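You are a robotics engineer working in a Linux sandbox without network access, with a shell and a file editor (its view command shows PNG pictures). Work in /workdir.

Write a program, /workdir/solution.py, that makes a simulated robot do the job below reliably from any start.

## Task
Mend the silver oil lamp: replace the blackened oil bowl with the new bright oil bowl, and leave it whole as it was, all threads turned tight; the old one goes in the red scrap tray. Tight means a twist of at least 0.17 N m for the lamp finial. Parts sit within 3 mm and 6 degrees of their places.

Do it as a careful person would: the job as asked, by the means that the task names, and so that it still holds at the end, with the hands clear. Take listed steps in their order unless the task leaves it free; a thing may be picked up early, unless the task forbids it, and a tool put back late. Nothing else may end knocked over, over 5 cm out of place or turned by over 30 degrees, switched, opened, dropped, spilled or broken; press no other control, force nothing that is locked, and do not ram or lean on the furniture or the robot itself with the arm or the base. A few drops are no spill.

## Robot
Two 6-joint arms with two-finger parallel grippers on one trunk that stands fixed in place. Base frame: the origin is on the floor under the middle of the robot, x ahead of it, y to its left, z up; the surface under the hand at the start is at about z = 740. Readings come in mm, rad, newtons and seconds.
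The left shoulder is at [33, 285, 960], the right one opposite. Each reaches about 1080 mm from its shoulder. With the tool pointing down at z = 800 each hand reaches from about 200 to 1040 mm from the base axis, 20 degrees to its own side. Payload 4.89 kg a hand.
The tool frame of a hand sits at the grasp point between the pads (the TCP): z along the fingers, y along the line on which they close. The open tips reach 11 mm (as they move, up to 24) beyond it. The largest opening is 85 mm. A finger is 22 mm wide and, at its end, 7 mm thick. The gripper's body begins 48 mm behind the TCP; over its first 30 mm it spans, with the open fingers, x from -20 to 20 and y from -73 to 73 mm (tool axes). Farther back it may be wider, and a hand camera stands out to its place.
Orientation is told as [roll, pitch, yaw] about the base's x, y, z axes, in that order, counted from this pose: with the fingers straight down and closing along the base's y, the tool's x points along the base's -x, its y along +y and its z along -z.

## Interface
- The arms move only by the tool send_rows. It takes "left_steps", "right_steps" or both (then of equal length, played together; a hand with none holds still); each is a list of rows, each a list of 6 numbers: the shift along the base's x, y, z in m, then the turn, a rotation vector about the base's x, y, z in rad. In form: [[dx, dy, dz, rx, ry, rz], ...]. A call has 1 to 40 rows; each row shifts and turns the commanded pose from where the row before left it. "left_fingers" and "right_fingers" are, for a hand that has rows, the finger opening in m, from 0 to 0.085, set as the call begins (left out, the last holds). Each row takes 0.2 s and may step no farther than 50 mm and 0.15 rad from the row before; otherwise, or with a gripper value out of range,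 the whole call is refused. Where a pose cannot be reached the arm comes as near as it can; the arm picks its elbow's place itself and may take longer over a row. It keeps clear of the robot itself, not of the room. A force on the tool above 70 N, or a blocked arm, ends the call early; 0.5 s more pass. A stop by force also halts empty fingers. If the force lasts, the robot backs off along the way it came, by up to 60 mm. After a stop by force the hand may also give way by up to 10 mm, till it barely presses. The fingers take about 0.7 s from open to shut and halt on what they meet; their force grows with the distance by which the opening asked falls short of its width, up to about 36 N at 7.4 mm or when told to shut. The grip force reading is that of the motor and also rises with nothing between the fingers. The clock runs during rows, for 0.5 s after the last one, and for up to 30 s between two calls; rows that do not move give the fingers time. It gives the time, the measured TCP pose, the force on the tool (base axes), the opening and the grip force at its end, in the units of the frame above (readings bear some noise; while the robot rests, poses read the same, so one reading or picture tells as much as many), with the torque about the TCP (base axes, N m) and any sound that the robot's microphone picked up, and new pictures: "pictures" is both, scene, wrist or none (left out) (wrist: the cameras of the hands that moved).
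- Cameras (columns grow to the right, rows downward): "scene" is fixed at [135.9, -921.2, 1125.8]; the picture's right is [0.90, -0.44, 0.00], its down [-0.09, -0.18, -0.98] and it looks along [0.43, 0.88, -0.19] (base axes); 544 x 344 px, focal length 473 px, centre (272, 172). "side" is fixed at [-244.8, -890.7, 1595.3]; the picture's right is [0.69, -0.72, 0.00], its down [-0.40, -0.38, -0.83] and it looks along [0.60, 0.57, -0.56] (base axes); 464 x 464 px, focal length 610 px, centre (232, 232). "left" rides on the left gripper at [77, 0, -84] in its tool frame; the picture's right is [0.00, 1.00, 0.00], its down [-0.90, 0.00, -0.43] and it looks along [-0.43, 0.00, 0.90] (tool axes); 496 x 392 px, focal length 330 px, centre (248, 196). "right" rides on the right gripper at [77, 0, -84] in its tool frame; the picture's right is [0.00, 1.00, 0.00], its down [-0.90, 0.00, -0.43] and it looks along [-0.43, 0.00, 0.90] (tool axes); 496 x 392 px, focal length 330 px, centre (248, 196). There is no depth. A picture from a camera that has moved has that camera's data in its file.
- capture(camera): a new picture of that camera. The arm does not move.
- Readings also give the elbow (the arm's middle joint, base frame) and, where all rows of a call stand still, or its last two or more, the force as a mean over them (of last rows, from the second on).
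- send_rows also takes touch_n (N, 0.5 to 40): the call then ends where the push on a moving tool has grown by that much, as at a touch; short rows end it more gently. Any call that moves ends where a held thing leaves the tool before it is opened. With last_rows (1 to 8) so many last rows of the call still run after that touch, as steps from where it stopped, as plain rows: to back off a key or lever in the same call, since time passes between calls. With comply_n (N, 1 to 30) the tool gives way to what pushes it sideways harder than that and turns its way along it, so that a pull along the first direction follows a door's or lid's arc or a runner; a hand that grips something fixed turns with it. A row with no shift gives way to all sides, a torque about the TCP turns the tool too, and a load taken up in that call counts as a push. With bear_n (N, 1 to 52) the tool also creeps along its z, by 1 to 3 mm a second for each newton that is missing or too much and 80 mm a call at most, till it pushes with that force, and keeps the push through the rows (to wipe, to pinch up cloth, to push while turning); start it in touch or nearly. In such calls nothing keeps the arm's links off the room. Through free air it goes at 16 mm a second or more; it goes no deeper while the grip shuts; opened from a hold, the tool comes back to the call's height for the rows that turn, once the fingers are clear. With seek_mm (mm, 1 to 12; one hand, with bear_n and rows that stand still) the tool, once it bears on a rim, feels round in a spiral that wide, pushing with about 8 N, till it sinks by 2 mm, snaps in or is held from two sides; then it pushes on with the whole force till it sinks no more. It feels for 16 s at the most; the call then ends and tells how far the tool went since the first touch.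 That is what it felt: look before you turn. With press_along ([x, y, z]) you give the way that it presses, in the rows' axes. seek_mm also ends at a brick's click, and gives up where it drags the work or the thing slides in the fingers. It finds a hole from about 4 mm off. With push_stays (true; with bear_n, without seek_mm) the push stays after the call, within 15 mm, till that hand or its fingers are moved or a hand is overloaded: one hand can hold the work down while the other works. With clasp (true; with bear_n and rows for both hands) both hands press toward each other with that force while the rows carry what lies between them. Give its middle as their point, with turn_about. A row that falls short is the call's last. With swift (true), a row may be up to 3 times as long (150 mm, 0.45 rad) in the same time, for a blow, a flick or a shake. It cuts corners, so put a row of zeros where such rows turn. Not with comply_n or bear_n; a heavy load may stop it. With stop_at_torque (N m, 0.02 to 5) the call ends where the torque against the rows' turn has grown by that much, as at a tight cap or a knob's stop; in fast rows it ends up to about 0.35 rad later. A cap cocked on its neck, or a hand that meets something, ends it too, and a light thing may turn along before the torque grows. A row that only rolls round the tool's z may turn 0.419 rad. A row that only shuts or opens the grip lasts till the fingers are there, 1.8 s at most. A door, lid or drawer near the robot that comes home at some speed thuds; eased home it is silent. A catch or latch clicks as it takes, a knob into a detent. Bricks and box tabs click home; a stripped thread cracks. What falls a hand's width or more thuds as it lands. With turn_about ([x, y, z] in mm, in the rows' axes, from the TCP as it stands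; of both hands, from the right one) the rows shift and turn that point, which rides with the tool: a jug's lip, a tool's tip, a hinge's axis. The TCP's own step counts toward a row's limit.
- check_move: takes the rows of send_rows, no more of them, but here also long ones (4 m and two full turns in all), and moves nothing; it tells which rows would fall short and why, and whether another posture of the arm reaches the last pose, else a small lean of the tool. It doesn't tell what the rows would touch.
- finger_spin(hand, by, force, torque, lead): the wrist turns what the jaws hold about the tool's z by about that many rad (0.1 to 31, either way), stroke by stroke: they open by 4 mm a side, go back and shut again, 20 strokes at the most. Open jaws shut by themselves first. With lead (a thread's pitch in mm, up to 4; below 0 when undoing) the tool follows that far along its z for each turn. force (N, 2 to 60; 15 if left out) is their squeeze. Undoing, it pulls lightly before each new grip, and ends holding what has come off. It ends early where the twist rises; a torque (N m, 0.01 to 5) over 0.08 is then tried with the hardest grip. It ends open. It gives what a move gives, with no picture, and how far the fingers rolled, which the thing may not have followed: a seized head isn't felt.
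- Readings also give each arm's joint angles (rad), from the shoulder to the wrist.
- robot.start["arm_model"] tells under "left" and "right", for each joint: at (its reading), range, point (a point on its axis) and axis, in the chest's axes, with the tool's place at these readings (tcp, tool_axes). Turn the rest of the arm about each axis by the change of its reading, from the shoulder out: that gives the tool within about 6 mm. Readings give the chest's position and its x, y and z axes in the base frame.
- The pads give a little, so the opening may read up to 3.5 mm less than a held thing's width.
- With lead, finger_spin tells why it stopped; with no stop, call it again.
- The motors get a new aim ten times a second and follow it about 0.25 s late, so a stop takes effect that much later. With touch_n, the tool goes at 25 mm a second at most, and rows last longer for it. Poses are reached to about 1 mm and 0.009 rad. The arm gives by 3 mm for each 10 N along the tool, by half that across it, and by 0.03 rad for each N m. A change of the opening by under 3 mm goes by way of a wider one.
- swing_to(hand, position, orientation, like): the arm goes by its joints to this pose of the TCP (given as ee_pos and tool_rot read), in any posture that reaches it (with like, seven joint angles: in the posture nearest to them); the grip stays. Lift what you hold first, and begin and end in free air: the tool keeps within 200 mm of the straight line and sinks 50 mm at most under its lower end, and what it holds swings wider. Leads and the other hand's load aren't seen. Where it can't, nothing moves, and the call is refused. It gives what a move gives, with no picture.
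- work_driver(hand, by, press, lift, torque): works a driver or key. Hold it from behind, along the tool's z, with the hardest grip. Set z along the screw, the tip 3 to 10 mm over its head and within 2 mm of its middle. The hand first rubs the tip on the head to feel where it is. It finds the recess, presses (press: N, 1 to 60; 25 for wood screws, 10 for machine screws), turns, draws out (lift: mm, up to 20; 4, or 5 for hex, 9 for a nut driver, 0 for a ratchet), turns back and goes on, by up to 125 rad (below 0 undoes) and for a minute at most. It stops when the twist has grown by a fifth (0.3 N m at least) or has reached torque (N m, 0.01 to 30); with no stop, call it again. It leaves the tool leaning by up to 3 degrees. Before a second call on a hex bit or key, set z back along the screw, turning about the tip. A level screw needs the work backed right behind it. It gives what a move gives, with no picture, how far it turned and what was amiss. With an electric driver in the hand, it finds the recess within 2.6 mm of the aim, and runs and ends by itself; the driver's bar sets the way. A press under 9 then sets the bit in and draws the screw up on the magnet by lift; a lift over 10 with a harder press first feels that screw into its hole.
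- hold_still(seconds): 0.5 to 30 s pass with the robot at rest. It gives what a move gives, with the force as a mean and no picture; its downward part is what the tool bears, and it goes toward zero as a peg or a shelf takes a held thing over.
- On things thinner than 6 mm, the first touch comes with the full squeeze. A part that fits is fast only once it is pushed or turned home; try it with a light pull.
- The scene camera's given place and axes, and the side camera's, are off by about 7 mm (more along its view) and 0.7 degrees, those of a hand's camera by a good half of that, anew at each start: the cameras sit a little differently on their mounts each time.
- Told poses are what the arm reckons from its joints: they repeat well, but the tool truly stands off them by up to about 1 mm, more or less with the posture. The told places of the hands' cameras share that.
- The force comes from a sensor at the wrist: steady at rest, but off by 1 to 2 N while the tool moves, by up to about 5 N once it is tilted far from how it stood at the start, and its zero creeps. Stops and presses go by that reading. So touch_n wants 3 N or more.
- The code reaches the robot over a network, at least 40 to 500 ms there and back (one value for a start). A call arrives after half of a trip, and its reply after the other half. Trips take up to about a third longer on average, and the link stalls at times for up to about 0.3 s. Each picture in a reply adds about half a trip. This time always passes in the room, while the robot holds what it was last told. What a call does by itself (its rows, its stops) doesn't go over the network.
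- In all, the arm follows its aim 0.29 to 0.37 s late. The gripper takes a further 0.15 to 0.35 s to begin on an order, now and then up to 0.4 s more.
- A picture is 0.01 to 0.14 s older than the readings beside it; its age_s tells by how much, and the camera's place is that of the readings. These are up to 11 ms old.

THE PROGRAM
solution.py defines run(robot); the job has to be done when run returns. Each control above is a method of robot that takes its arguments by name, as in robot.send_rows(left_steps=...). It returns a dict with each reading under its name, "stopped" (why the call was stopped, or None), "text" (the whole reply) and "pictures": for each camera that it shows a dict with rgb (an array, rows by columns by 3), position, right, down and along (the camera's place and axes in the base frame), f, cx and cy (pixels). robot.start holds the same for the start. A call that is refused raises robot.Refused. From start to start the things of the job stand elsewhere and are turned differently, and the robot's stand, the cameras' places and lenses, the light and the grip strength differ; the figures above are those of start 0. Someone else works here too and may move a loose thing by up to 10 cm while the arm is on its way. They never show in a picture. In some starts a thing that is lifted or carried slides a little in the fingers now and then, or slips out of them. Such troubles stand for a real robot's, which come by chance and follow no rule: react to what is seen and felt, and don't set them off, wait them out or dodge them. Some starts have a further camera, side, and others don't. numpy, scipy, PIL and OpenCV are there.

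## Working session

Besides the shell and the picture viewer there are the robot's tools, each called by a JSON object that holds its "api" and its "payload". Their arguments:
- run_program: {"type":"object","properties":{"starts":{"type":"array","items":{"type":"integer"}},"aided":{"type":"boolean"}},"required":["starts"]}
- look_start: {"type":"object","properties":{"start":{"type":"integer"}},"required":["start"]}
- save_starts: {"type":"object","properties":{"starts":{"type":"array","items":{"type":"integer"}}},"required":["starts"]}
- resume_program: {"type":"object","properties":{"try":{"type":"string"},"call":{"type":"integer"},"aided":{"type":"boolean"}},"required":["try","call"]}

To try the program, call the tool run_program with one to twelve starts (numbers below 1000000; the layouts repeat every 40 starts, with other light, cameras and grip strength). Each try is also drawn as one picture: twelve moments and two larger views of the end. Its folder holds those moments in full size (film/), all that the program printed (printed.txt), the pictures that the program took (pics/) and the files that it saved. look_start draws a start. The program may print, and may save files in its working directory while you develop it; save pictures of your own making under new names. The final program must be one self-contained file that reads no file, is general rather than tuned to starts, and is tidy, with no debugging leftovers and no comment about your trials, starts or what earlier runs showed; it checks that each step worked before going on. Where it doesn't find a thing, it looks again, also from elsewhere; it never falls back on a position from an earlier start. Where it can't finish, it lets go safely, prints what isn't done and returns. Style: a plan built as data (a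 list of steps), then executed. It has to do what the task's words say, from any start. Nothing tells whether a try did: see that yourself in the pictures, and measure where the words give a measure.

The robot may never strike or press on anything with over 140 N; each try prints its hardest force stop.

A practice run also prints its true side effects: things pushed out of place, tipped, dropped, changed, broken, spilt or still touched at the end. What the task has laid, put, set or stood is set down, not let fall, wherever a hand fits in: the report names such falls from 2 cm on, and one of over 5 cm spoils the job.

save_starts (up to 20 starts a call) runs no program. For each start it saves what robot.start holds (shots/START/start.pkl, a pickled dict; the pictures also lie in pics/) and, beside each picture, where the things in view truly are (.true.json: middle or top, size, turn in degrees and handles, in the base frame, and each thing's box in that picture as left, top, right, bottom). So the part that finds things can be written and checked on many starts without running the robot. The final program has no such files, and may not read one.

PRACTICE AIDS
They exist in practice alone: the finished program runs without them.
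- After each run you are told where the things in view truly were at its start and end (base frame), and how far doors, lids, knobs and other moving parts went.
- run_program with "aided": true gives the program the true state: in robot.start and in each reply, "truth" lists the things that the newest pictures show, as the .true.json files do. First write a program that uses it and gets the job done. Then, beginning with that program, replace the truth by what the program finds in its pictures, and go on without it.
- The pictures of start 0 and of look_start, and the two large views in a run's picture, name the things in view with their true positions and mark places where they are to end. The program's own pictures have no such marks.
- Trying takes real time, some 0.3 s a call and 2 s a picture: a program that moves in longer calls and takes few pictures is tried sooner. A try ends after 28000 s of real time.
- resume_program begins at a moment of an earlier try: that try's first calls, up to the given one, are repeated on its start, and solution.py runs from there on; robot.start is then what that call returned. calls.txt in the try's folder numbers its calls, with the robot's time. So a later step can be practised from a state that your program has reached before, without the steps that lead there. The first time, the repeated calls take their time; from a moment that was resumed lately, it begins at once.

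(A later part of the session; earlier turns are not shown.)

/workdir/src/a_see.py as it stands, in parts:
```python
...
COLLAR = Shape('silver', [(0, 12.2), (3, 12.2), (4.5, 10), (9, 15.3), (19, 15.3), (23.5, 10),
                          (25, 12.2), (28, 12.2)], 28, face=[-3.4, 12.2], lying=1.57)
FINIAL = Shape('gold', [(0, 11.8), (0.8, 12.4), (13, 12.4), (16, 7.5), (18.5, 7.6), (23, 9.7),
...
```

```bash
cd /workdir && cat src/b_arm.py && cat mk.sh src/dev.py src/drop2.py
```

```text
# -------------------------------------------------------------------- an arm

class Failure(Exception):
    """The job cannot go on."""


class Setback(Exception):
    """An attempt went wrong in a way that another attempt may mend."""


class Slipped(Setback):
    """The held part left the fingers."""


HOVER = BOARD_Z + 105                # of the TCP: clear of all that lies on the board
FINGERS_DOWN = np.diag([-1.0, 1.0, -1.0])
MOST_TWIST = 2.85                    # how far the wrist rolls to either side
GIVE = np.array([0.15, 0.15, 0.3])   # how far an upright hand gives way to each newton
STILL = [0.0] * 6


def tool_axes(yaw, lean):
    """Fingers down, then tipped by lean toward the bearing yaw."""
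    return turn(yaw * UP) @ turn([0, -lean, 0]) @ FINGERS_DOWN


def backed_off(place, axes, height=HOVER):
    """Where the TCP gets to when the tool is drawn back along its axis up to a height."""
    return place + axes[:, 2] * (height - place[2]) / axes[2, 2]


class Arm:
    """One arm with its hand and camera. A pose is (place of the TCP, yaw, lean)."""

    def __init__(self, robot, side):
        self.robot, self.side = robot, side
        model = robot.start['arm_model'][side]
        joints, across = np.array(model['point']), np.array(model['axis'][1])
        links = np.linalg.norm(np.diff(joints - np.outer(joints @ across, across), axis=0), axis=1)
        self.base = joints[0] + robot.start['chest position']
        self.offset = (joints[6] - joints[0]) @ across
        self.stretch = links[2] + links[3]
        self.wrist, self.hand = abs(model['axis'][5:] @ (model['tcp'] - joints[5]))
        self.mount, self.calibrated = np.zeros(6), False
        self.slant = np.zeros(2)         # how an upright line seems to lean to this arm
        self.held = self.hold = None     # the part in the fingers, and its copy in the tool frame
        self._read(robot.start)
        self.aim, self.aim_axes = self.place, self.axes
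        eye, axes = camera_pose(robot.start['pictures'][side])
        self.eye, self.eye_axes = (eye - self.place) @ self.axes, self.axes.T @ axes

    def _read(self, reply):
        def value(name):
            return np.array(reply[f'{self.side}_{name}'], float)

        self.place, self.width = value('ee_pos'), float(value('gripper_width'))
        self.axes = Rotation.from_euler('xyz', value('tool_rot')).as_matrix() @ FINGERS_DOWN
        self.force, self.torque = value('wrist_force'), value('ft_torque')[2]
        if self.held:
            self.held.place = self.place + self.axes @ self.hold.place
            self.held.axes = self.axes @ self.hold.axes

    def attach(self, part):
        self.held = part
        self.hold = part.at((part.place - self.place) @ self.axes, self.axes.T @ part.axes)

    # What the arm can reach.

    def heading(self, place, axes=FINGERS_DOWN):
        """The bearing of the arm's plane: the yaw at which the wrist is not rolled."""
        end = place - self.hand * axes[:, 2]
        return bearing(end - self.base) - np.arcsin(self.offset / max(apart(end, self.base), 200))

    def wrist_joints(self, place, axes):
        heading = self.heading(place, axes)
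        across = np.array([-np.sin(heading), np.cos(heading), 0])
        outward = np.cross(axes[:, 2], across)
        last = place - self.hand * axes[:, 2]
        middle = last - self.wrist * outward / np.linalg.norm(outward)
        return np.array([middle - self.offset * across, middle, last])

    def reaches(self, place, axes=FINGERS_DOWN, spare=4):
        first = self.wrist_joints(place, axes)[0]
        return np.linalg.norm(first - self.base) < self.stretch - spare

    @property
    def yaw(self):
        heading = self.heading(self.aim, self.aim_axes)
        return heading + wrap(bearing(self.aim_axes[:, 1]) - np.pi / 2 - heading)

    @property
    def lean(self):
        return -np.arcsin(self.aim_axes[2, 0])

    # Moving.

    def send(self, rows, opening=None, **options):
        """Play up to 40 rows; gives why they were stopped, or None."""
        # The robot takes rows to four decimals: round so that the errors do not add up.
        rows = np.diff(np.round(np.cumsum([STILL, *rows], axis=0), 4), axis=0)
        options[f'{self.side}_steps'] = rows.round(4).tolist()
        if opening is not None:
            options[f'{self.side}_fingers'] = opening / 1000
        reply = self.robot.send_rows(**options)
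        self._read(reply)
        stopped, shift = reply['stopped'], 1000 * rows[:, :3].sum(0)
        if stopped and "row's line" in stopped:
            self.aim = self.aim + shift * ((self.place - self.aim) @ shift) / (shift @ shift)
        elif stopped:
            self.aim, self.aim_axes = self.place, self.axes
        elif 'bear_n' in options:
            self.aim = self.place - GIVE * self.force
        else:
            self.aim = self.aim + shift
            for row in rows:
                self.aim_axes = turn(row[3:]) @ self.aim_axes
        if not self.held:                # a free hand is where the robot aims it
            self.aim = np.where(abs(self.aim - self.place) > 1.5, self.place, self.aim)
            if abs(self.aim_axes - self.axes).max() > 0.02:
                self.aim_axes = self.axes
        elif 'left the tool' in (stopped or '') or self.width < 8:
            part, self.held = self.held, None
            raise Slipped(f'the {part.name} slipped out of the fingers')
        return stopped

    def follow(self, places, yaw, lean, opening=None):
        """Go through free air by way of these places, turning on the way."""
        heading = self.heading(places[-1], tool_axes(yaw, lean))
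        start = np.array([self.yaw, self.lean])
        change = np.array([heading + wrap(yaw - heading), lean]) - start
        places = np.array([self.aim, *places])
        way = np.cumsum([0, *np.linalg.norm(np.diff(places, axis=0), axis=1)])
        count = int(max(way[-1] / (25 if self.held else 38), np.linalg.norm(change) / 0.13)) + 1
        shares = np.cumsum([0.5, *[1] * (count - 1), 0.35, 0.15]) / count
        rows, place, axes = [], self.aim, self.aim_axes
        for share in shares:
            next_place = np.array([np.interp(share * way[-1], way, c) for c in places.T])
            next_axes = tool_axes(*start + share * change)
            rows.append([*(next_place - place) / 1000,
                         *Rotation.from_matrix(next_axes @ axes.T).as_rotvec()])
            place, axes = next_place, next_axes
        rows.append(STILL)
        for first in range(0, len(rows), 40):
            stopped = self.send(rows[first:first + 40], opening)
            if stopped:
                raise Setback(f'the {self.side} arm was held up: {stopped}')

    def go(self, place, opening=None):
        self.follow([place], self.yaw, self.lean, opening)

    def rise(self, height):
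        if height > self.aim[2] + 1:
            self.go(np.array([*self.aim[:2], height]))

    def settle(self, place):
        """Trim the TCP's place; the motors move in steps of about a millimetre."""
        for near_enough in (0.4, 0.45, 0.5, 0.6, 0.7, 0.8):
            if np.linalg.norm((place - self.place) * [1, 1, 0.3]) < near_enough:
                return
            self.send([[*0.6 * (place - self.place) / 1000, 0, 0, 0], STILL])

    def feel(self, shift, slow=0.0, touch=4.5):
        """Go straight on by shift, the last slow mm gently; True if something was touched."""
        length = np.linalg.norm(shift).round(1)
        slow, rows = min(slow, length), []
        for way, step in ((length - slow, 5.0), (slow, 1.3)):
            count = int(np.ceil(way / step))
            rows += [[*shift * way / length / count / 1000, 0, 0, 0] for _ in range(count)]
        return any(self.send(rows[first:first + 40], touch_n=touch)
                   for first in range(0, len(rows), 40))

    def roll(self, angle, rise=0.0, step=0.4, **options):
        """Turn the upright tool about its own axis; gives why it was stopped, or None."""
        count = int(abs(angle) / step) + 1
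        row = [0, 0, rise / count / 1000, 0, 0, angle / count]
        return self.send([row] * count + [STILL], **options)

    def press(self, depth):
        """Aim lower by depth; against something firm the arm pushes with about 3 N a mm."""
        self.send([[0, 0, -depth / 2000, 0, 0, 0]] * 2)

    def shut(self):
        self.send([STILL] * 3, 0)

    def let_go(self, opening):
        self.held = None
        self.send([STILL] * 2, opening)

    def look(self):
        """A new view from the hand's camera, with the fingers marked as hidden."""
        picture = self.robot.capture(camera=self.side)['pictures'][self.side]
        pose = self.place + self.axes @ self.eye, self.axes @ self.eye_axes
        view = View(picture, pose, self.mount)
        gap = self.width / 2
        boxes = [((-10, 10), (gap + 1, gap + 7), (-20, 20)),
                 ((-10, 10), (gap + 6, gap + 14), (-30, 2)),
                 ((-18, 18), (gap + 3, gap + 36), (-55, -32))]
        for box, side in itertools.product(boxes, (1, -1)):
            corners = np.array(list(itertools.product(*box))) * [1, side, 1]
            view.cover(view.hidden, self.place + corners @ self.axes.T)
        return view
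cd /workdir; cat src/a_see.py src/b_arm.py src/c_job.py > main.py
if [ "$1" = clean ]; then cp main.py solution.py; else cat main.py src/dev.py $1 > solution.py; fi
python3 -m pyflakes main.py 2>/dev/null; python3 -c "import ast;ast.parse(open('/workdir/solution.py').read())"; wc -l main.py


# ======== DEV HOOK (not part of the final program) ========
import builtins as _b, pickle as _pk, traceback as _tb, time as _tm
np.set_printoptions(suppress=True, linewidth=250, precision=1)
_f = open('log.txt', 'w'); _shots = []; _J = [None]; _T = [0.0]; _d = [0]
def _log(*a): _b.print('%6.1f' % _T[0], ' ' * _d[0] + ' '.join(str(x) for x in a), file=_f, flush=True)
def print(*a): _log('PRINT', *a); _b.print('%.0f' % _T[0], *a)
_N = {'lamp foot': 'foot', 'bright oil bowl': 'new', 'blackened oil bowl': 'old', 'fluted lamp collar': 'col', 'lamp finial': 'fin', 'scrap tray': 'tray'}
class _R:
    def __init__(s, r):
        s.r = r; s.Refused = r.Refused; s.last = r.start; s.n = 0
        s.start = {k: v for k, v in r.start.items() if k != 'truth'}
    def __getattr__(s, k): return getattr(s.r, k)
    def send_rows(s, **kw):
        o = s.r.send_rows(**kw); s.last = o; _T[0] = o['time_s']; s.n += 1
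        h = 'left' if 'left_steps' in kw else 'right'; rows = np.array(kw[h + '_steps']); t = rows.sum(0)
        ex = [l[:110] for l in o['text'].split('\n') if not l.startswith(('time_s', 'left_', 'right_', 'chest', 'truth')) and 'allow' not in l and l.strip()]
        _log('#%d' % s.n, h[0], len(rows), t[:3] * 1000, '%.2f' % t[5], *['%s=%s' % (k.split('_')[-1] if 'fing' in k else k, round(v, 4)) for k, v in kw.items() if 'steps' not in k],
             '->', np.array(o[h + '_ee_pos']), 'j7 %.2f' % o[h + '_joint angles'][6], 'F', np.array(o[h + '_wrist_force']), 'Tz', o[h + '_ft_torque'][2], 'w', o[h + '_gripper_width'], *ex)
        return {k: v for k, v in o.items() if k != 'truth'}
    def capture(s, camera):
        o = s.r.capture(camera=camera); j = _J[0]; s.n += 1
        tr = [t for t in o.get('truth', []) if t['name'] in _N]
        _log('#%d' % s.n, 'PIC', len(_shots), *['%s %d,%d,%d y%d t%d;' % (_N[t['name']], *(t.get('centre') or t['top'])[:2], t.get('foot_top_z', [752])[0], t['yaw'], t.get('tilt', 0)) for t in tr])
        p = dict(o['pictures'][camera]); p['rgb'] = cv2.imencode('.png', np.asarray(p['rgb'], np.uint8))[1]
        _shots.append(dict(cam=camera, n=s.n, pic=p, truth=tr, last={k: v for k, v in s.last.items() if k not in ('pictures', 'truth', 'text')}, mount=j.arm.mount.copy() if j.arm else None,
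                           eye=(j.arm.eye, j.arm.eye_axes), slant=j.arm.slant, held=j.arm and j.arm.held and j.arm.held.name, stack=[t.name for t in j.stack], where=[f.name for f in _tb.extract_stack()[-7:-2]],
                           things={t.name: (t.place.copy(), t.axes.copy()) for t in j.known() + [j.board] if t.place is not None}))
        return {k: v for k, v in o.items() if k != 'truth'}
def _s(x):
    if isinstance(x, Thing): return '%s %s y%.1f t%.1f' % (x.name, x.place, np.degrees(x.yaw) + 90, np.degrees(np.arccos(min(1, x.axes[2, 2]))))
    if isinstance(x, (float, np.floating)): return '%.2f' % x
    if isinstance(x, (tuple, list)): return '(' + ', '.join(_s(y) for y in x) + ')'
    if isinstance(x, View): return 'V'
    if isinstance(x, Arm): return x.side
    return getattr(x, '__name__', str(x))
def _wrapm(name, args=True):
    g = getattr(Job, name)
    def w(self, *a, **k):
        _J[0] = self
        if args: _log('>' + name, *[_s(x) for x in a])
        _d[0] += 1
        try: r = g(self, *a, **k)
        finally: _d[0] -= 1
        if name == 'calibrate': _log('MOUNT', self.arm.mount * [1, 1, 1, 1e3, 1e3, 1e3], *[_s(t) for t in [self.foot] + self.stack])
        if name in ('study_hold', 'pick'): _log('HOLD', self.arm.held.name, self.arm.hold.place, 100 * self.arm.hold.axes[:, 2])
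        if r is not None and not isinstance(r, View) and not (isinstance(r, tuple) and r[1] is None): _log('<' + name, _s(r))
        return r
    w.__name__ = name
    setattr(Job, name, w); return g, w
_M = dict(_wrapm(n) for n in 'survey take_aim unscrew carry screw_down inspect give_up tighten recover to_rod to_tray to_board set_down pick calibrate search withdraw enter_rod finial_holds seek_fallen'.split() if hasattr(Job, n))
for _n in 'best_fit study_hold sits_on_rod'.split(): _wrapm(_n, False)
PLAN = [tuple(_M.get(x, x) if callable(x) else x for x in st) for st in PLAN]
_fit = fit
def fit(views, things, *a, **k):
    r = _fit(views, things, *a, **k)
    if k.get('mount') is not None: _log('calib', _s(r[0]), _s(r[1]), r[2] * [1, 1, 1, 1e3, 1e3, 1e3])
    return r
_run = run
def run(robot):
    try: _run(_R(robot))
    except Exception: print(_tb.format_exc()[-900:])
    finally:
        _log('cpu', _tm.process_time()); _pk.dump(_shots, open('shots.pkl', 'wb'))

_rng = np.random.default_rng(int(_tm.time() * 1000) % 100000)
def tip_over(job, name):
    part = getattr(job, name)
    if job.arm.held is not part: job.pick(part)
    arm = job.arm
    try:
        job.lift(); place = job.free_place(part, [])
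        _, yaw = job.stance(arm, part.stood(place), -0.8, [part])
        job.travel(place + 120 * UP, yaw, -0.8)
        arm.follow([place + 50 * UP], yaw, -1.1)
        _log('DROP', name)
        arm.let_go(part.opening); arm.look()
    except Slipped: pass
    job.recover(part)
PLAN = PLAN[:3] + [('drop', tip_over, 'finial'), PLAN[3], ('drop', tip_over, 'collar'), PLAN[4], PLAN[7], PLAN[8]]
```

```bash
cd /workdir && sed -n 1,420p src/c_job.py
```

```text
# ------------------------------------------------------------------- the job

BOWL_SEAT, COLLAR_SEAT, FINIAL_SEAT = BOARD_Z + 114, BOARD_Z + 148, BOARD_Z + 176
THREAD_START = BOARD_Z + 182         # where the loose finial rests on the rod
ROD_TOP = BOARD_Z + 187
PITCH = 1.0
TRAY_FLOOR, TRAY_HALF = BOARD_Z + 4, 68.0
OVER_LAMP = BOARD_Z + 252            # of the TCP: clear of the whole lamp
AT_FINIAL = FINIAL_SEAT + 27         # of the TCP: the finger tips just clear of the collar
MOST_LEAN = (-0.8, 0.6)              # of a hand near the board: with its camera high, and low
TIGHT = 0.25                         # N m: the 0.17 that is asked, and room for the sensor's error
SEEN = 0.4                           # the share of its outline by which a thing counts as seen
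PLAINLY_SEEN = 0.6                   # the same, where the whole board is searched for it
ATTEMPTS = 10

# Balls round the fingers, the gripper's body and the camera: tool frame x, y, z and radius.
HAND_BALLS = np.array([[0, 28, 8, 13], [0, -28, 8, 13], [0, 42, -35, 22], [0, -42, -35, 22],
                       [0, 42, -70, 26], [0, -42, -70, 26], [0, 0, -110, 40], [0, 0, -170, 45],
                       [80, 0, -92, 30], [50, 0, -115, 25]], float)


@dataclass(eq=False)
class Part(Thing):
    seat: float = 0.0                # the height of its underside on the lamp
    tips: float = 2.0                # the height of the gripping finger tips over its underside
    width: float = 0.0               # what the fingers read when they hold it

    @property
    def opening(self):
        return self.width + 14

    def grip_place(self, yaw=0.0, lean=0.0):
        """Where the TCP is when the middle of the pads, 12.5 mm before it, is on the part."""
        height = self.lowest + self.tips + 10 * np.cos(lean) + 11 * abs(np.sin(lean))
        return np.array([*self.middle[:2], height]) - 12.5 * tool_axes(yaw, lean)[:, 2]


class Job:
    def __init__(self, robot):
        self.start = robot.start
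        self.arms = [Arm(robot, 'left'), Arm(robot, 'right')]
        self.arm = None
        self.board = Thing('work board', BOARD)
        self.foot = Thing('lamp', FOOT)
        self.tray = Thing('scrap tray', TRAY)
        self.old_bowl = Part('blackened bowl', OLD_BOWL, seat=BOWL_SEAT, tips=9.5, width=23.6)
        self.new_bowl = Part('bright bowl', NEW_BOWL, seat=BOWL_SEAT, tips=9.5, width=23.6)
        self.collar = Part('collar', COLLAR, seat=COLLAR_SEAT, width=30.8)
        self.finial = Part('finial', FINIAL, seat=THREAD_START, width=24.6)
        self.stack = []                  # the parts on the rod, from the lowest up
        self.seat_yaws = {}              # how the part on each seat was turned at first

    # What is where.

    def known(self):
        things = (self.foot, self.tray, self.old_bowl, self.new_bowl, self.collar, self.finial)
        return [thing for thing in things if thing.place is not None]

    def on_axis(self, height):
        return np.array([*self.foot.place[:2] + self.arm.slant * (height - BOARD_Z), height])

    def floor(self, place):
        """The point of the board or of the tray's floor under a place."""
        in_tray = self.tray.place is not None and self.from_tray_wall(place) < 0
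        return np.array([*place[:2], TRAY_FLOOR if in_tray else BOARD_Z])

    def from_tray_wall(self, places):
        """The distance from the tray's wall, below 0 inside it."""
        return abs(self.tray.local(places)[..., :2]).max(-1) - TRAY_HALF

    def covers(self, guess):
        """The things that may hide a thing if it stands as guessed."""
        others = [t for t in self.known() if t.name != guess.name]
        if guess.shape is FOOT:
            others = [t.at(np.array([*guess.place[:2], t.place[2]])) if t in self.stack else t
                      for t in others]
        return [t for t in others if t.place[2] > guess.place[2] + 2]

    def best_fit(self, view, guesses, **options):
        """The fitted guess that shows best in a view, after the share of its outline found."""
        mount = None if self.arm.calibrated else self.arm.mount
        fits = [fit([view], [g], self.covers(g), mount=mount, **options) for g in guesses]
        return max(((shares[0], things[0]) for things, shares, _ in fits),
                   key=lambda pair: pair[0], default=(0, None))

    def has_room(self, guess):
        """Whether a guess is over the board, and not inside another thing of its colour."""
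        alike = [t for t in self.known() if t.shape.colour == guess.shape.colour
                 and t.name != guess.name and t not in self.stack and t is not self.arm.held]
        return ((abs(self.board.local(guess.place)[:2]) < BOARD_HALF + 20).all()
                and all(apart(guess.place, t.middle) > 0.75 * (guess.shape.radius + t.shape.radius)
                        for t in alike))

    def spot(self, thing, view, level=None):
        """Seek a thing in a view and note where it is; False if it does not show.

        It is sought round its last place or, given a level, all over the board at that height.
        """
        if level is None:
            centre, span, least, last = self.floor(thing.place), 130, SEEN, [thing]
        else:
            centre, span, least, last = [*self.board.place[:2], level], 400, PLAINLY_SEEN, []
        share, found = self.best_fit(view, last)
        if share < 0.7:
            guesses = [g for g in scan([view], thing, centre, span) if self.has_room(g)][:4]
            if isinstance(thing, Part) and centre[2] < HOVER:
                guesses = [guess.at(self.floor(guess.place)) for guess in guesses]
            share, found = self.best_fit(view, guesses + last)
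            if share < (0.7 if last else least) and thing.shape.lying:
                fallen = self.best_fit(view, [guess.laid(guess.place, direction)
                                              for guess in guesses
                                              for direction in np.arange(12) * TURN / 12])
                if fallen[0] > max(share + 0.1, least + 0.05):
                    share, found = fallen
        if share >= least:
            self.note(thing, found)
        return share >= least

    def note(self, thing, found):
        thing.place, thing.axes = found.place, found.axes
        if thing is self.foot:
            for part in self.stack:
                part.place = self.on_axis(part.place[2])

    def viewpoint(self, arm, point, swing=0.0):
        """A pose from which the arm's camera overlooks the point, after how awkward it is."""
        angle = 0.09 if arm.held else 0.24
        sight = np.array([-np.sin(angle), 0, np.cos(angle)])
        options = []
        for distance, lean, aside in itertools.product((540, 470, 400), np.arange(0, 0.7, 0.1),
                                                       np.arange(-1.5, 1.6, 0.25)):
            yaw = self.board.yaw + aside
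            axes = tool_axes(yaw, lean)
            place = point - axes @ (distance * sight + arm.eye)
            if place[2] > OVER_LAMP + 40 and arm.reaches(place, axes, 15):
                cost = 2 * lean + abs(aside - swing) + (540 - distance) / 150
                options.append((cost, (place, yaw, lean)))
        return min(options, key=lambda option: option[0], default=(np.inf, None))

    def overviews(self, *points):
        """Views from high up: of the given points, then of the whole board from several sides."""
        points += tuple(self.board.place + s * self.board.axes[:, 1] for s in (0, 180, -180))
        for swing, point in itertools.product((0.0, 0.75, -0.75), points):
            _, pose = self.viewpoint(self.arm, np.array([*point[:2], BOARD_Z]), swing)
            if pose:
                self.travel(*pose, opening=None if self.arm.held else 85)
                yield self.arm.look()

    def search(self, thing):
        """Find a thing that is not where it was."""
        if not any(self.spot(thing, view, BOARD_Z) for view in self.overviews(thing.place)):
            raise Failure(f'the {thing.name} is nowhere to be seen')

    def study_hold(self, view):
        """See whether the held part has slid down or swung in the fingers; False if unseen."""
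        arm, part = self.arm, self.arm.held
        guesses = [part.at(part.place - drop * UP) for drop in (-6, 0, 6, 12)]
        share, found = self.best_fit(view, guesses, spread=SLID)
        swung = self.best_fit(view, guesses, spread=SWUNG, frame=arm.axes)
        if swung[0] > share + 0.25:
            share, found = swung
        if share >= SEEN:
            self.note(part, found)
            arm.attach(part)
        return share >= SEEN

    # Getting about.

    def gaps(self, arm, place, axes, handled=()):
        """The gap between the hand in this pose and each thing but the handled ones."""
        centres = np.vstack([place + HAND_BALLS[:, :3] @ axes.T, arm.wrist_joints(place, axes)])
        radii = np.array([*HAND_BALLS[:, 3], 55, 55, 55])
        posts = [(t.middle, t.shape.radius, t.place[2], t.place[2] + t.shape.top)
                 for t in self.known() if t not in (*handled, arm.held, self.tray)]
        if self.foot.place is not None and self.foot not in handled:
            posts.append((self.foot.place, 16, BOARD_Z, ROD_TOP))
        z = centres[:, 2]
        gaps = [np.maximum.reduce([apart(centres, middle) - radius, low - z, z - high])
                for middle, radius, low, high in posts]
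        away, along, height = self.board.local(centres).T
        if self.tray.place is not None:
            gaps.append(np.maximum(abs(self.from_tray_wall(centres)), height - TRAY.top))
        leaflet = 0.87 * (BOARD_HALF[0] + 35 - away) + 0.5 * height
        heaps = 0.7 * (BOARD_HALF[1] - abs(along) + np.maximum(height - 40, 20))
        gaps += [np.maximum(leaflet, height - 255), np.maximum(heaps, height - 140)]
        return (gaps - radii).min(1)

    def travel(self, place, yaw, lean=0.0, opening=None):
        """Take the hand to a pose, as high as the things on the way ask."""
        arm = self.arm
        heading = arm.heading(place, tool_axes(yaw, lean))
        yaw = heading + wrap(yaw - heading)
        way = np.linspace(arm.aim, place, int(apart(arm.aim, place) / 15) + 2)
        turns = [tool_axes(*pair) for pair in np.linspace((arm.yaw, arm.lean), (yaw, lean), 7)]
        for point in way:
            near_lamp = arm.held and apart(point, self.foot.place) < 115
            point[2] = max(point[2], OVER_LAMP if near_lamp else HOVER)
            while (point[2] < OVER_LAMP + 40
                   and min(self.gaps(arm, point, axes).min() for axes in turns) < 12):
                point[2] += 8
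        heights = ndimage.maximum_filter1d(way[:, 2], 3)
        way[:, 2] = np.minimum(np.maximum.accumulate(heights),
                               np.maximum.accumulate(heights[::-1])[::-1])
        arm.rise(way[0, 2])
        arm.follow(way[1:], yaw, lean, opening)
        if arm.feel(place - arm.aim):
            raise Setback('the hand touched something on its way down')

    def withdraw(self, arm):
        """Take a hand up and out to its own side."""
        side = np.sign(arm.base[1])
        rest = np.array([arm.base[0] + 380, arm.base[1] + side * 200, BOARD_Z + 400])
        inward = (arm.base - arm.aim) * [1, 1, 0]
        if arm.aim[2] < OVER_LAMP + 80:
            self.arm = arm
            place = np.array([*arm.aim[:2], OVER_LAMP + 90])
            while not arm.reaches(place, spare=15):
                place += 0.03 * inward
            self.travel(place, arm.heading(place))
        arm.follow([rest], arm.heading(rest), 0.0)

    def use(self, arm):
        """Work with this arm from now on, the other one out of its way."""
        if arm is not self.arm:
            self.withdraw(next(other for other in self.arms if other is not arm))
            self.arm = arm

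    def stance(self, arm, part, lean, handled):
        """The best yaw for gripping a part where it is, after how awkward that is."""
        heading = arm.heading(part.place)
        yaws = heading + np.arange(-2.4, 2.5, 0.3)
        if part.lies:
            yaws = bearing(part.axes[:, 2]) + np.array([0, np.pi])
        top = OVER_LAMP if self.foot in handled else HOVER
        options = [(np.inf, heading)]
        for yaw in yaws:
            place, axes = part.grip_place(yaw, lean), tool_axes(yaw, lean)
            way = [place, backed_off(place, axes, top)]
            twist = abs(wrap(yaw - arm.heading(place, axes)))
            if twist < MOST_TWIST and all(arm.reaches(p, axes) for p in (*way, [*place[:2], top])):
                gaps = np.minimum(*(self.gaps(arm, p, axes, handled) for p in way))
                cramped = np.sum(np.maximum(25 - gaps, 0) ** 2) / 10
                # Only a hand that comes from the side of a part's top can stand it up.
                useless = axes[:, 2] @ part.axes[:, 2] > -0.3
                options.append((cramped + 3 * twist + 100 * useless, yaw))
        return min(options)

    def calibrate(self):
        """Learn how the working hand's camera is mounted, from views round the lamp's axis."""
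        arm = self.arm
        marks = [self.foot] + [part for part in self.stack if part is not self.collar]
        covers = [self.collar] * (self.collar in self.stack)
        low = self.stack[-1].grip_place()[2] + 8 if self.stack else AT_FINIAL
        high = next((z for z in OVER_LAMP + np.array([60, 40, 20]) if arm.reaches(self.on_axis(z))),
                    OVER_LAMP)
        views = []
        for height, twist in ((high, -1.3), (high, 1.8), (low, np.pi - MOST_TWIST),
                              (low, -MOST_TWIST)):
            yaw = arm.heading(self.foot.place) + twist
            if views:
                arm.roll(yaw - arm.yaw)
                arm.go(self.on_axis(arm.aim[2]))
                if arm.feel(self.on_axis(height) - arm.aim):
                    raise Setback('the hand touched something over the lamp')
                view, before = arm.look(), self.foot.place
                if not self.spot(self.foot, view) or apart(before, self.foot.place) > 25:
                    raise Setback('the lamp is not where it was')
            else:
                view = self.hover(self.foot, height, yaw, opening=60)
            views.append(view)
            fitted, shares, arm.mount = fit(views, marks, covers, mount=arm.mount,
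                                            reaches=(12, 7, 4, 2, 1, 1))
            for mark, found in zip(marks, fitted):
                self.note(mark, found)
        if min(shares) < SEEN:
            arm.mount = np.zeros(6)
            raise Setback('the views of the lamp do not agree')
        if self.finial in marks:
            arm.slant = 0.7 * (self.finial.place - self.foot.place)[:2] / (ROD_TOP - BOARD_Z)
        arm.calibrated = True

    def hover(self, thing, height, yaw, lean=0.0, opening=None, over=0.0):
        """Point the hand at a thing, or so far over it, from a height; gives a view that shows it."""
        for _ in range(3):
            before = copy.copy(thing)
            self.travel(backed_off(thing.middle + over * UP, tool_axes(yaw, lean), height),
                        yaw, lean, opening)
            view = self.arm.look()
            seen = self.spot(thing, view)
            if not seen:
                self.search(thing)
            if apart(before.place, thing.place) > 30 or before.lies != thing.lies:
                raise Setback(f'the {thing.name} is not as it was last seen')
            if seen and apart(before.place, thing.place) < 15:
                return view
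        raise Setback(f'the {thing.name} does not show from close by')

    # Handling the parts.

    def choose_grip(self, part, goal):
        """The arm, yaw and lean for gripping a part that also suit its goal, if it has one."""
        handled = [self.foot, *self.stack] if part in self.stack else [part]
        leans = (0.0, *MOST_LEAN) if part.lies else (0.0, 0.2, 0.35, 0.45, 0.55, 0.6)
        options = []
        for arm, lean in itertools.product(self.arms, leans):
            cost, yaw = self.stance(arm, part, lean, handled)
            if goal is not None:
                cost += min(1000, self.stance(arm, part.at(goal), lean, [part])[0])
            cost += (0 if part.lies else 100 * lean) + 15 * (arm is not self.arm)
            options.append((cost, (arm, yaw, lean)))
        cost, grip = min(options, key=lambda option: option[0])
        if cost == np.inf:
            raise Failure(f'the {part.name} is out of reach')
        return grip

    def pick(self, part, goal=None):
        """Grip a part where it is."""
        arm, yaw, lean = self.choose_grip(part, goal)
        self.use(arm)
        if not arm.calibrated:
            self.calibrate()
        on_rod = part in self.stack
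        if on_rod:
            view = self.hover(self.foot, OVER_LAMP, yaw, lean, part.opening, part.seat - BOARD_Z)
            self.sits_on_rod(part, view)
            self.seat_yaws.setdefault(part.seat, part.yaw)
        else:
            before = part.yaw
            self.hover(part, HOVER, yaw, lean, part.opening)
            swing = wrap(part.yaw - before) * part.lies
            if abs(swing) > 0.3:
                raise Setback(f'the {part.name} has rolled on')
            yaw += swing
        place = part.grip_place(yaw, lean)
        arm.follow([backed_off(place, tool_axes(yaw, lean), arm.aim[2])], yaw, lean)
        if arm.feel(place - arm.aim, slow=6):
            if arm.place[2] > place[2] + 5:
                raise Setback(f'the fingers met something on the way to the {part.name}')
            arm.press(-2.5)
        mark, before = self.foot if on_rod and not lean else part, part.place
        if not self.spot(mark, arm.look()) or apart(before, part.place) > 5:
            raise Setback(f'the {part.name} is not between the fingers')
        arm.settle(np.array([*part.grip_place(yaw, lean)[:2], arm.place[2]]))
        self.close_on(part)

    def close_on(self, part):
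        """Shut the fingers on a part, and note how it sits between them."""
        arm = self.arm
        arm.shut()
        width = arm.width
        if abs(width - part.width) > 3:
            arm.let_go(part.opening)
            if width < 10 and part in self.stack:
                self.seek_fallen(part)
            raise Setback(f'the fingers did not close on the {part.name}')
        if part not in self.stack:
            share, found = self.best_fit(arm.look(), [part])
            if share >= SEEN:
                self.note(part, found)
        across = arm.axes[:, 1]
        part.place = part.place - across * ((part.place - arm.place) @ across)
        arm.attach(part)

    def slide_along_rod(self, height, slow=0.0):
        """Move the held part along the rod till its underside is at height; ease it if it binds."""
        arm, part = self.arm, self.arm.held
        for _ in range(6):
            if not arm.feel((height - part.place[2] - slow / 2) * UP, slow):
                return
            if abs(height - part.place[2]) > 2.5:
                self.study_hold(arm.look())
            if abs(height - part.place[2]) <= 2.5:
                return
            arm.settle(arm.place + self.on_axis(part.place[2]) - part.place)
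            arm.send([[*np.clip(0.25 * arm.force[:2], -1, 1) / 1000, 0, 0, 0, 0]])
        raise Slipped(f'the {part.name} goes no farther along the rod')

    def lift(self):
        arm, part = self.arm, self.arm.held
        if part in self.stack:
            self.slide_along_rod(ROD_TOP + 28)
            self.stack.remove(part)
        elif arm.aim[2] < HOVER:
            arm.go(backed_off(arm.aim, arm.aim_axes))

    def set_down(self, place):
        """Lower the held part onto a place till it touches, let go, and see that it is there."""
        arm, part = self.arm, self.arm.held
        arm.go(arm.aim + (place - part.place) * [1, 1, 0])
        for _ in range(3):
            touched = arm.feel((place[2] - 8 - part.lowest) * UP, slow=16, touch=3.5)
            if touched and part.lowest < place[2] + 5:
                break
        if not touched or part.lowest > place[2] + 18:
            raise Setback(f'the {part.name} did not come to rest where it should')
        arm.let_go(part.opening)
        if not part.lies:
            self.note(part, part.stood(self.floor(part.place)))
        arm.go(backed_off(arm.aim, arm.aim_axes))
        if not self.spot(part, arm.look()):
            raise Slipped(f'the {part.name} is not where it was put')

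    def free_place(self, part, taken):
        """A roomy place on the board near the lamp that the working arm reaches well."""
        places = level_grid(self.board.place, BOARD_Z, 350, 10).reshape(-1, 3)
        margin = (BOARD_HALF - abs(self.board.local(places)[:, :2])).min(1) - part.shape.radius
        others = [(t.place, t.shape.radius) for t in self.known() if t is not part]
        room = np.min([apart(places, middle) - radius
                       for middle, radius in others + [(place, 0) for place in taken]], axis=0)
        merit = (np.minimum(np.minimum(room - part.shape.radius, 2 * margin), 85)
                 - 0.08 * apart(places, self.foot.place) - 0.04 * apart(places, self.arm.base))
        for place in places[np.argsort(-merit)][:np.sum(margin > 15) // 2]:
            if self.arm.reaches(np.array([*place[:2], HOVER]), spare=25):
                return place
        raise Failure(f'there is no room on the board for the {part.name}')

    def upright_lean(self):
        """The hand's lean at which the held part stands when let go; failing that, its own."""
```

```bash
cd /workdir && sed -n 421,900p src/c_job.py
```

```text
        x, _, z = self.arm.hold.axes[:, 2]
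        wanted = np.arctan2(-x, -z)
        lean = np.clip(wanted, *MOST_LEAN)
        return lean * (abs(lean) > 0.02) if abs(wanted - lean) < 0.5 else self.arm.lean

    def to_board(self):
        arm, part = self.arm, self.arm.held
        taken = []
        for _ in range(8):
            place, lean = self.free_place(part, taken), self.upright_lean()
            cost, yaw = self.stance(arm, part.stood(place), lean, [part])
            if cost > 60:
                taken.append(place)
                continue
            axes = tool_axes(yaw, lean)
            self.travel(backed_off(place + (part.shape.radius - 8) * axes[:, 0], axes), yaw, lean)
            view = arm.look()
            self.study_hold(view)
            view.cover(view.hidden, part.hull)
            patch = level_grid(place, BOARD_Z, part.shape.radius + 20, 2)
            strange = sample((1 - view.layers['navy']) * (1 - view.hidden), view.project(patch))
            strange = ndimage.binary_opening(strange > 0.8, iterations=3)
            if not strange.any() and abs(self.upright_lean() - lean) < 0.15:
                return self.set_down(place)
            taken += list(patch[strange][::10])
        raise Failure(f'no clear place was found for the {part.name}')

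    def to_tray(self):
        arm, part, lean = self.arm, self.arm.held, self.upright_lean()
        cost, yaw = self.stance(arm, part.stood(self.tray.place), lean, [part])
        if cost == np.inf:
            self.to_board()
            raise Setback('the tray is out of reach with this grip')
        self.study_hold(self.hover(self.tray, HOVER, yaw, lean))
        self.set_down(self.floor(self.tray.place))
        if self.from_tray_wall(part.place) > -40:
            raise Setback(f'the {part.name} is not in the tray')

    def to_rod(self):
        arm, part = self.arm, self.arm.held
        if part not in self.stack and not any(self.enter_rod() for _ in range(3)):
            self.to_board()
            raise Setback(f'the {part.name} needs a new grip')
        if part is self.finial:
            return
        if abs(self.yaw_on_rod(part) - arm.yaw) > 0.04:
            self.slide_along_rod(part.seat + 6)
            arm.roll(self.yaw_on_rod(part) - arm.yaw, step=0.1)
        self.slide_along_rod(part.seat, slow=12)
        arm.let_go(part.opening)
        self.note(part, part.stood(self.on_axis(part.seat)))
        arm.rise(OVER_LAMP)
        if part.shape.folds and self.sits_on_rod(part, arm.look()):
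            if abs(self.yaw_on_rod(part) - arm.yaw) > 0.06:
                raise Setback(f'the {part.name} is not turned as the old one was')

    def yaw_on_rod(self, part):
        """The hand's yaw that turns the held part as the one on its seat was turned at first."""
        heading = self.arm.heading(self.foot.place)
        if part is self.finial:
            return heading + MOST_TWIST
        period = TURN / max(part.shape.folds, 1)
        twist = self.arm.yaw + wrap(self.seat_yaws[part.seat] - part.yaw, period) - heading
        if part not in self.stack:
            twist = wrap(twist, period)
        return heading + np.clip(twist, -MOST_TWIST, MOST_TWIST)

    def held_fit_for_rod(self):
        """Whether the held part is upright, held by its body, and not sunk between the fingers."""
        arm = self.arm
        return (arm.hold.axes[2, 2] < -np.cos(0.08) and abs(arm.width - arm.held.width) < 2
                and arm.hold.place[2] > 18.5 and arm.reaches(self.on_axis(OVER_LAMP)))

    def enter_rod(self):
        """Lower the held part's bore over the rod's tip, feeling for it if need be."""
        arm, part = self.arm, self.arm.held
        if not (self.held_fit_for_rod()
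                and self.study_hold(self.hover(self.foot, OVER_LAMP, self.yaw_on_rod(part)))
                and self.held_fit_for_rod()):
            return False
        arm.go(arm.aim + (self.on_axis(ROD_TOP) - part.place) * [1, 1, 0])
        if not arm.feel((ROD_TOP + 4 - part.place[2]) * UP, touch=3.5):
            arm.settle(arm.place + self.on_axis(ROD_TOP + 4) - part.place)
            arm.feel(-13 * UP, slow=13, touch=3.5)
            if part.place[2] > ROD_TOP - 2.5:
                arm.send([STILL] * 3, bear_n=6, seek_mm=4)
                arm.go(arm.place)
        if part.place[2] > ROD_TOP - 2.5:
            arm.rise(OVER_LAMP)
            return False
        self.stack.append(part)
        return True

    def sits_on_rod(self, part, view):
        """Whether the view shows the part on the rod. The collar is lost against the bowl."""
        if part is self.collar:
            return True
        share, found = self.best_fit(view, [part] + scan([view], part, part.place, 70, 1))
        if share < SEEN or apart(found.place, part.place) > 4:
            return False
        part.axes = found.axes
        return True

    def recover(self, part):
        """Note where a part that got away must be: over the lamp it drops onto its seat."""
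        self.arm.let_go(part.opening)
        if apart(part.place, self.foot.place) > 10:
            return self.seek_fallen(part)
        self.note(part, part.stood(self.on_axis(part.seat)))
        if part not in self.stack:
            self.stack.append(part)

    def seek_fallen(self, part):
        if part in self.stack:
            self.stack.remove(part)
            self.arm.rise(OVER_LAMP)
        self.note(part, part.stood(self.floor(part.place)))
        self.arm.rise(HOVER)
        if not self.spot(part, self.arm.look()):
            self.search(part)

    # The finial's thread.

    def grip_finial(self, twist):
        """Centre the open hand on the lamp's axis with the wrist rolled by twist, and shut it."""
        arm, finial = self.arm, self.finial
        yaw = arm.heading(self.foot.place) + twist
        if apart(arm.place, self.foot.place) > 4 or abs(arm.aim[2] - AT_FINIAL) > 8:
            self.hover(self.foot, OVER_LAMP, yaw, opening=finial.opening)
            arm.go(self.on_axis(OVER_LAMP))
            if arm.feel(self.on_axis(AT_FINIAL) - arm.aim):
                raise Setback('the fingers met something on the way to the finial')
        elif abs(arm.aim[2] - AT_FINIAL) > 1.2 or arm.aim_axes[2, 2] > -np.cos(0.003):
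            arm.follow([np.array([*arm.aim[:2], AT_FINIAL])], arm.yaw, 0.0)
        arm.roll(yaw - arm.yaw)
        if not self.spot(self.foot, arm.look()) or apart(arm.place, self.foot.place) > 6:
            raise Setback('the lamp is not under the hand')
        arm.settle(np.array([*finial.place[:2], AT_FINIAL]))
        self.close_on(finial)

    def twist_finial(self, angle, step, **options):
        """Turn the held finial along its thread, pressing so that the lamp stands firm.

        Gives how far it was turned.
        """
        arm, before = self.arm, self.arm.yaw
        arm.press(2.5)
        stopped = arm.roll(angle, angle / TURN * PITCH, step, **options)
        if not stopped:
            arm.press(-2.5)
        return arm.yaw - before

    def release_finial(self, height):
        self.arm.let_go(self.finial.opening)
        self.note(self.finial, self.finial.stood(self.on_axis(height)))

    def finial_holds(self):
        """Try the held finial with a light pull."""
        before = self.arm.aim
        holds = self.arm.feel(3.5 * UP, slow=3.5, touch=4) or self.arm.force[2] < -4.5
        self.arm.go(before)
        return holds

    def tighten(self):
        """Turn the finial on in small steps; True once it resists with the wanted twist."""
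        arm, height = self.arm, self.finial.place[2]
        self.grip_finial(1.2)
        arm.press(3.5)
        twists = []
        while len(twists) < 30 and np.mean(twists[-2:] or 0) < TIGHT - 0.015:
            arm.roll(-0.07)
            twists.append(arm.torque)
            if len(twists) > 7 and max(twists) < 0.08:
                break
        arm.press(-3.5)
        tight = max(twists) > TIGHT - 0.02
        self.release_finial(FINIAL_SEAT if tight else height)
        return tight

    # The steps of the plan.

    def survey(self):
        """Find the board, the lamp with its old bowl, the new bowl and the tray."""
        views = [View(picture) for picture in self.start['pictures'].values()]
        boards = scan(views, self.board, np.array([650, 0, BOARD_Z]), 750, 1)
        if not boards:
            raise Failure('the work board is nowhere to be seen')
        self.board.place, outward = boards[0].place, bearing(boards[0].place)
        self.board.axes = turn((outward + wrap(boards[0].yaw - outward, np.pi)) * UP)
        self.use(min(self.arms, key=lambda arm: self.viewpoint(arm, self.board.place)[0]
                     + apart(arm.base, self.board.place) / 1000))
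        wanted = [self.new_bowl, self.tray]
        for view in self.overviews():
            if not self.stack and self.spot(self.old_bowl, view, BOWL_SEAT):
                self.foot.place = np.array([*self.old_bowl.place[:2], BOARD_Z])
                self.collar.place = self.on_axis(COLLAR_SEAT)
                self.finial.place = self.on_axis(FINIAL_SEAT)
                self.stack = [self.old_bowl, self.collar, self.finial]
            if self.stack:
                wanted = [thing for thing in wanted if not self.spot(thing, view, BOARD_Z)]
            if not wanted:
                return
        raise Failure(f'the {(wanted[0] if self.stack else self.foot).name} is nowhere to be seen')

    def take_aim(self):
        """Bring the nearer hand to the lamp and measure both lamp and camera."""
        at_ease = self.arm.reaches(self.on_axis(OVER_LAMP), spare=100)
        self.use(min(self.arms, key=lambda arm: apart(arm.base, self.foot.place)
                     - 100 * (arm is self.arm and at_ease)))
        self.calibrate()

    def unscrew(self):
        """Turn the finial back, stroke by stroke, till it is free in the fingers."""
        for _ in range(14):
            height = self.finial.place[2]
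            self.grip_finial(-MOST_TWIST)
            turned = self.twist_finial(2 * MOST_TWIST, 0.2 if height == FINIAL_SEAT else 0.4)
            height += turned / TURN * PITCH
            if height > THREAD_START and not self.finial_holds():
                return
            self.release_finial(min(height, THREAD_START))
        raise Failure('the finial does not come off')

    def carry(self, name, deliver):
        """Pick a part up, unless it is in hand, and deliver it."""
        part = getattr(self, name)
        try:
            if self.arm.held is not part:
                self.pick(part, self.tray.place if deliver is Job.to_tray else None)
            if deliver is not Job.to_rod or part not in self.stack:
                self.lift()
            deliver(self)
        except Slipped:
            self.recover(part)
            raise
        if part.lies:
            raise Setback(f'the {part.name} lies on its side')

    def screw_down(self):
        """Run the finial down its thread till it begins to bite, then tighten it."""
        height = THREAD_START if self.arm.held else self.finial.place[2]
        for _ in range(14):
            if not self.arm.held:
                self.grip_finial(MOST_TWIST)
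            step = 0.15 if height < FINIAL_SEAT + 1.4 else 0.3
            turned = self.twist_finial(-2 * MOST_TWIST, step, stop_at_torque=0.1)
            height = max(FINIAL_SEAT, height + turned / TURN * PITCH)
            self.release_finial(height)
            if turned > 0.1 - 2 * MOST_TWIST and self.tighten():
                return
        raise Failure('the finial does not get tight')

    def inspect(self):
        """Look the lamp over, and take the hand away."""
        view = self.hover(self.foot, OVER_LAMP, self.arm.yaw, opening=60)
        for part in self.stack:
            if not self.sits_on_rod(part, view):
                raise Failure(f'the {part.name} does not sit in its place')
        self.withdraw(self.arm)

    def give_up(self):
        """Put down what is held and take the hand away."""
        arm = self.arm
        if arm is None:
            return
        if arm.held and arm.held not in self.stack:
            self.to_board()
        arm.let_go(50)
        self.withdraw(arm)


PLAN = [
    ('find the lamp, the bright bowl and the scrap tray', Job.survey),
    ('measure the lamp from close by', Job.take_aim),
    ('unscrew the finial', Job.unscrew),
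    ('stand the finial on the board', Job.carry, 'finial', Job.to_board),
    ('stand the collar on the board', Job.carry, 'collar', Job.to_board),
    ('lay the blackened bowl in the scrap tray', Job.carry, 'old_bowl', Job.to_tray),
    ('put the bright bowl on the rod', Job.carry, 'new_bowl', Job.to_rod),
    ('put the collar back on the rod', Job.carry, 'collar', Job.to_rod),
    ('put the finial back on the rod', Job.carry, 'finial', Job.to_rod),
    ('screw the finial tight', Job.screw_down),
    ('check the lamp and take the hands away', Job.inspect),
]


def perform(job, action, arguments):
    for _ in range(ATTEMPTS):
        try:
            return action(job, *arguments)
        except Setback as setback:
            reason = str(setback)
            print(f'Setback: {reason}.')
    raise Failure(reason)


def run(robot):
    job = Job(robot)
    for index, (_, action, *arguments) in enumerate(PLAN):
        try:
            perform(job, action, arguments)
        except (Failure, robot.Refused) as failure:
            print(f'Stopped: {failure}.')
            print('Not done: ' + '; '.join(step[0] for step in PLAN[index:]) + '.')
            try:
                job.give_up()
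            except (Failure, Setback, robot.Refused) as trouble:
                print(f'The hand could not be cleared: {trouble}.')
            return
    print('The lamp is mended and the blackened bowl is in the scrap tray.')
```

```bash
cd /workdir && sed -i 's/face=\[-3.4, 12.2\], lying=1.57/face=[-3.4, 12.2], lying=1.22/' src/a_see.py && sh mk.sh && cat t_lie.py st.py tl.py t_fp.py | head -150
```

```text
1269 main.py
from tl import *
for d,name in (('015_start16','finial'),('015_start19','finial'),('012_start0','finial')):
    S=load('runs/'+d)
    ks=[i for i,s in enumerate(S) if any(t['name']=='lamp finial' and t.get('tilt',0)>60 for t in s['truth'])]
    n=0
    for i in ks:
        s=S[i];v=view(s);T=truth(s);B=things(s)
        c=np.array([t['centre'] for t in s['truth'] if t['name']=='lamp finial'][0])
        p=v.project(c)
        if not(0<p[0]<496 and 0<p[1]<392) or np.linalg.norm(c-v.eye)>260: continue
        g=scan([v],B['finial'],np.array([*c[:2],752.]),40,1)
        if not g: continue
        cov=[B['blackened bowl']];out=[]
        for sp in (STANDING,np.array([30,30,6,.2,.2,.5])):
            r=max((fit([v],[g[0].laid(g[0].place,a)],cov,spread=sp) for a in np.arange(12)*TURN/12),key=lambda r:r[1][0])
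            t=r[0][0];out+=['%.2f'%r[1][0],t.place+21*t.axes[:,2]-c,'t%.0f'%np.degrees(np.arccos(t.axes[2,2])),'|']
        print(d,i,'dist %.0f'%np.linalg.norm(c-v.eye),'stand %.2f'%fit([v],g,cov)[1][0],*out,[t['tilt'] for t in s['truth'] if t['name']=='lamp finial'])
        n+=1
        if n>3: break
import sys,re,glob
for d in sorted(glob.glob('runs/%s_start*'%sys.argv[1]),key=lambda d:int(d.split('start')[1])):
    L=open(d+'/log.txt').read().split('\n')
    holds=[re.sub(r'\s+',' ',l.split('HOLD')[1].split(']')[0]).replace('blackened bowl','O').replace('bright bowl','N').replace('collar','C').replace('finial','F').replace('[','').split() for l in L if 'HOLD' in l]
    ti=[i for i,l in enumerate(L) if '<tighten' in l]
    tz=[[re.search(r'Tz (\S+)',l).group(1) for l in L[i-6:i-2] if 'Tz' in l] for i in ti]
    F=[[float(x) for x in re.search(r' F \[(.*?)\]',l).group(1).split()] for l in L if ' F [' in l]
    print(d.split('start')[1],'seek',sum('seek_mm' in l for l in L),'Tz',tz,'side %.1f'%max((f[0]**2+f[1]**2)**.5 for f in F),'Fz %.1f %.1f'%(min(f[2] for f in F),max(f[2] for f in F)),' '.join(h[0]+h[3] for h in holds))
import sys,pickle,json,glob,time,itertools
from main import *
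import main as M
from mont import mont
np.set_printoptions(suppress=True,linewidth=200,precision=1)
SH={'lamp foot':('lamp',FOOT),'bright oil bowl':('bright bowl',NEW_BOWL),'blackened oil bowl':('blackened bowl',OLD_BOWL),'fluted lamp collar':('collar',COLLAR),'lamp finial':('finial',FINIAL),'scrap tray':('scrap tray',TRAY)}
SN=dict(SH.values());SN['work board']=BOARD
class FakeRobot:
    class Refused(Exception): pass
    start=pickle.load(open('shots/0/start.pkl','rb'))
    def capture(s,camera): return {'pictures':{camera:s.p}}
_r=FakeRobot()
def load(d):
    S=pickle.load(open(d+'/shots.pkl','rb'))
    return S
def arm_of(s,mount=None):
    a=Arm(_r,s['cam']);a._read(s['last']);a.mount=s['mount'] if mount is None else mount;a.aim,a.aim_axes=a.place,a.axes;a.eye,a.eye_axes=s.get('eye',(a.eye,a.eye_axes))
    return a
def view(s,mount=None):
    _r.p=dict(s['pic'],rgb=cv2.imdecode(s['pic']['rgb'],1));return arm_of(s,mount).look()
def things(s): return {n:Thing(n,SN[n],*v) for n,v in s['things'].items()}
def truth(s):
    o={}
    for t in s['truth']:
        n,sh=SH[t['name']]
        o[n]=Thing(n,TRAY,np.array(t['top'])-[0,0,4],turn(np.radians(t['yaw'])*UP)) if 'top' in t else Thing(n,sh,np.array([*t['centre'][:2],t['foot_top_z'][0]]),turn(np.radians(t['yaw']-90)*UP))
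    return o
def draw(v,ths,covers=(),k=2,crop=None,mask=True):
    im=cv2.resize(v.rgb[...,::-1].astype(np.uint8),None,fx=k,fy=k,interpolation=cv2.INTER_CUBIC)
    if mask: cs,_=cv2.findContours(cv2.resize(v.hidden,None,fx=k,fy=k).astype(np.uint8),cv2.RETR_LIST,cv2.CHAIN_APPROX_SIMPLE);cv2.drawContours(im,cs,-1,(255,0,255),1)
    for t in ths:
        for p in v.project(t.points(t.shape.outline((v.eye-t.place)@t.axes)[0])): cv2.circle(im,tuple(((p+.5)*k).astype(int)),0,(0,0,255),-1)
        w,e,n,c=match_edges(v,t,[c for c in covers if c.place[2]>t.place[2]+5 and c.name!=t.name],1)
        for p in e: cv2.circle(im,tuple(((p+.5)*k).astype(int)),0,(0,255,0),-1)
    if crop is not None:
        c=(v.project(crop[0])*k).astype(int);r=int(crop[1]*k);im=cv2.getRectSubPix(im,(2*r,2*r),(float(c[0])+.5,float(c[1])+.5))
    return im
def layers(v):
    C=dict(navy=(120,0,0),silver=(255,255,255),black=(90,90,90),gold=(0,200,255),red=(0,0,255))
    return np.clip(sum(v.layers[k][...,None]*np.array(c) for k,c in C.items()),0,255).astype(np.uint8)
from tl import *
def job_of(s):
    j=Job(FakeRobot());j.arm=arm_of(s);B=things(s)
    for t in (j.board,j.foot,j.tray,j.old_bowl,j.new_bowl,j.collar,j.finial):
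        if t.name in B: t.place,t.axes=B[t.name].place,B[t.name].axes
    j.stack=[t for t in (j.old_bowl,j.new_bowl,j.collar,j.finial) if t.name in s['stack']]
    return j
if __name__=='__main__':
  for d in sorted(glob.glob('runs/01[2345]_start*')):
    S=load(d);n=0
    for i,s in enumerate(S[:-1]):
        if 'overviews' not in s['where']: continue
        n+=1
        if n>3: break
        j=job_of(S[max(i,5)]);v=view(s,S[5]['mount'] if S[5]['cam']==s['cam'] else None);T=truth(s);out=[]
        for t in (j.finial,j.collar,j.new_bowl):
            gs=[g for g in scan([v],t,j.board.place,400) if (abs(j.board.local(g.place)[:2])<BOARD_HALF+90).all()]
            tp=fp=fl=0;w=None
            for g in gs:
                sh,f=j.best_fit(v,[g])
                l=j.best_fit(v,[g.laid(g.place,a) for a in np.arange(12)*TURN/12])[0] if t.shape.lying else 0
                if t.name in T and apart(f.place,T[t.name].place)<25 and T[t.name].place[2]<800: tp=max(tp,sh,l)
                elif max(sh,l)>max(fp,fl): fp,fl,w=sh,l,j.board.local(f.place)[:2].round().astype(int)
            out.append('%s T%.2f F%.2f/%.2f %s'%(t.name[:3],tp,fp,fl,w if max(fp,fl)>.4 else ''))
        print(d[5:],i,*out)
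```

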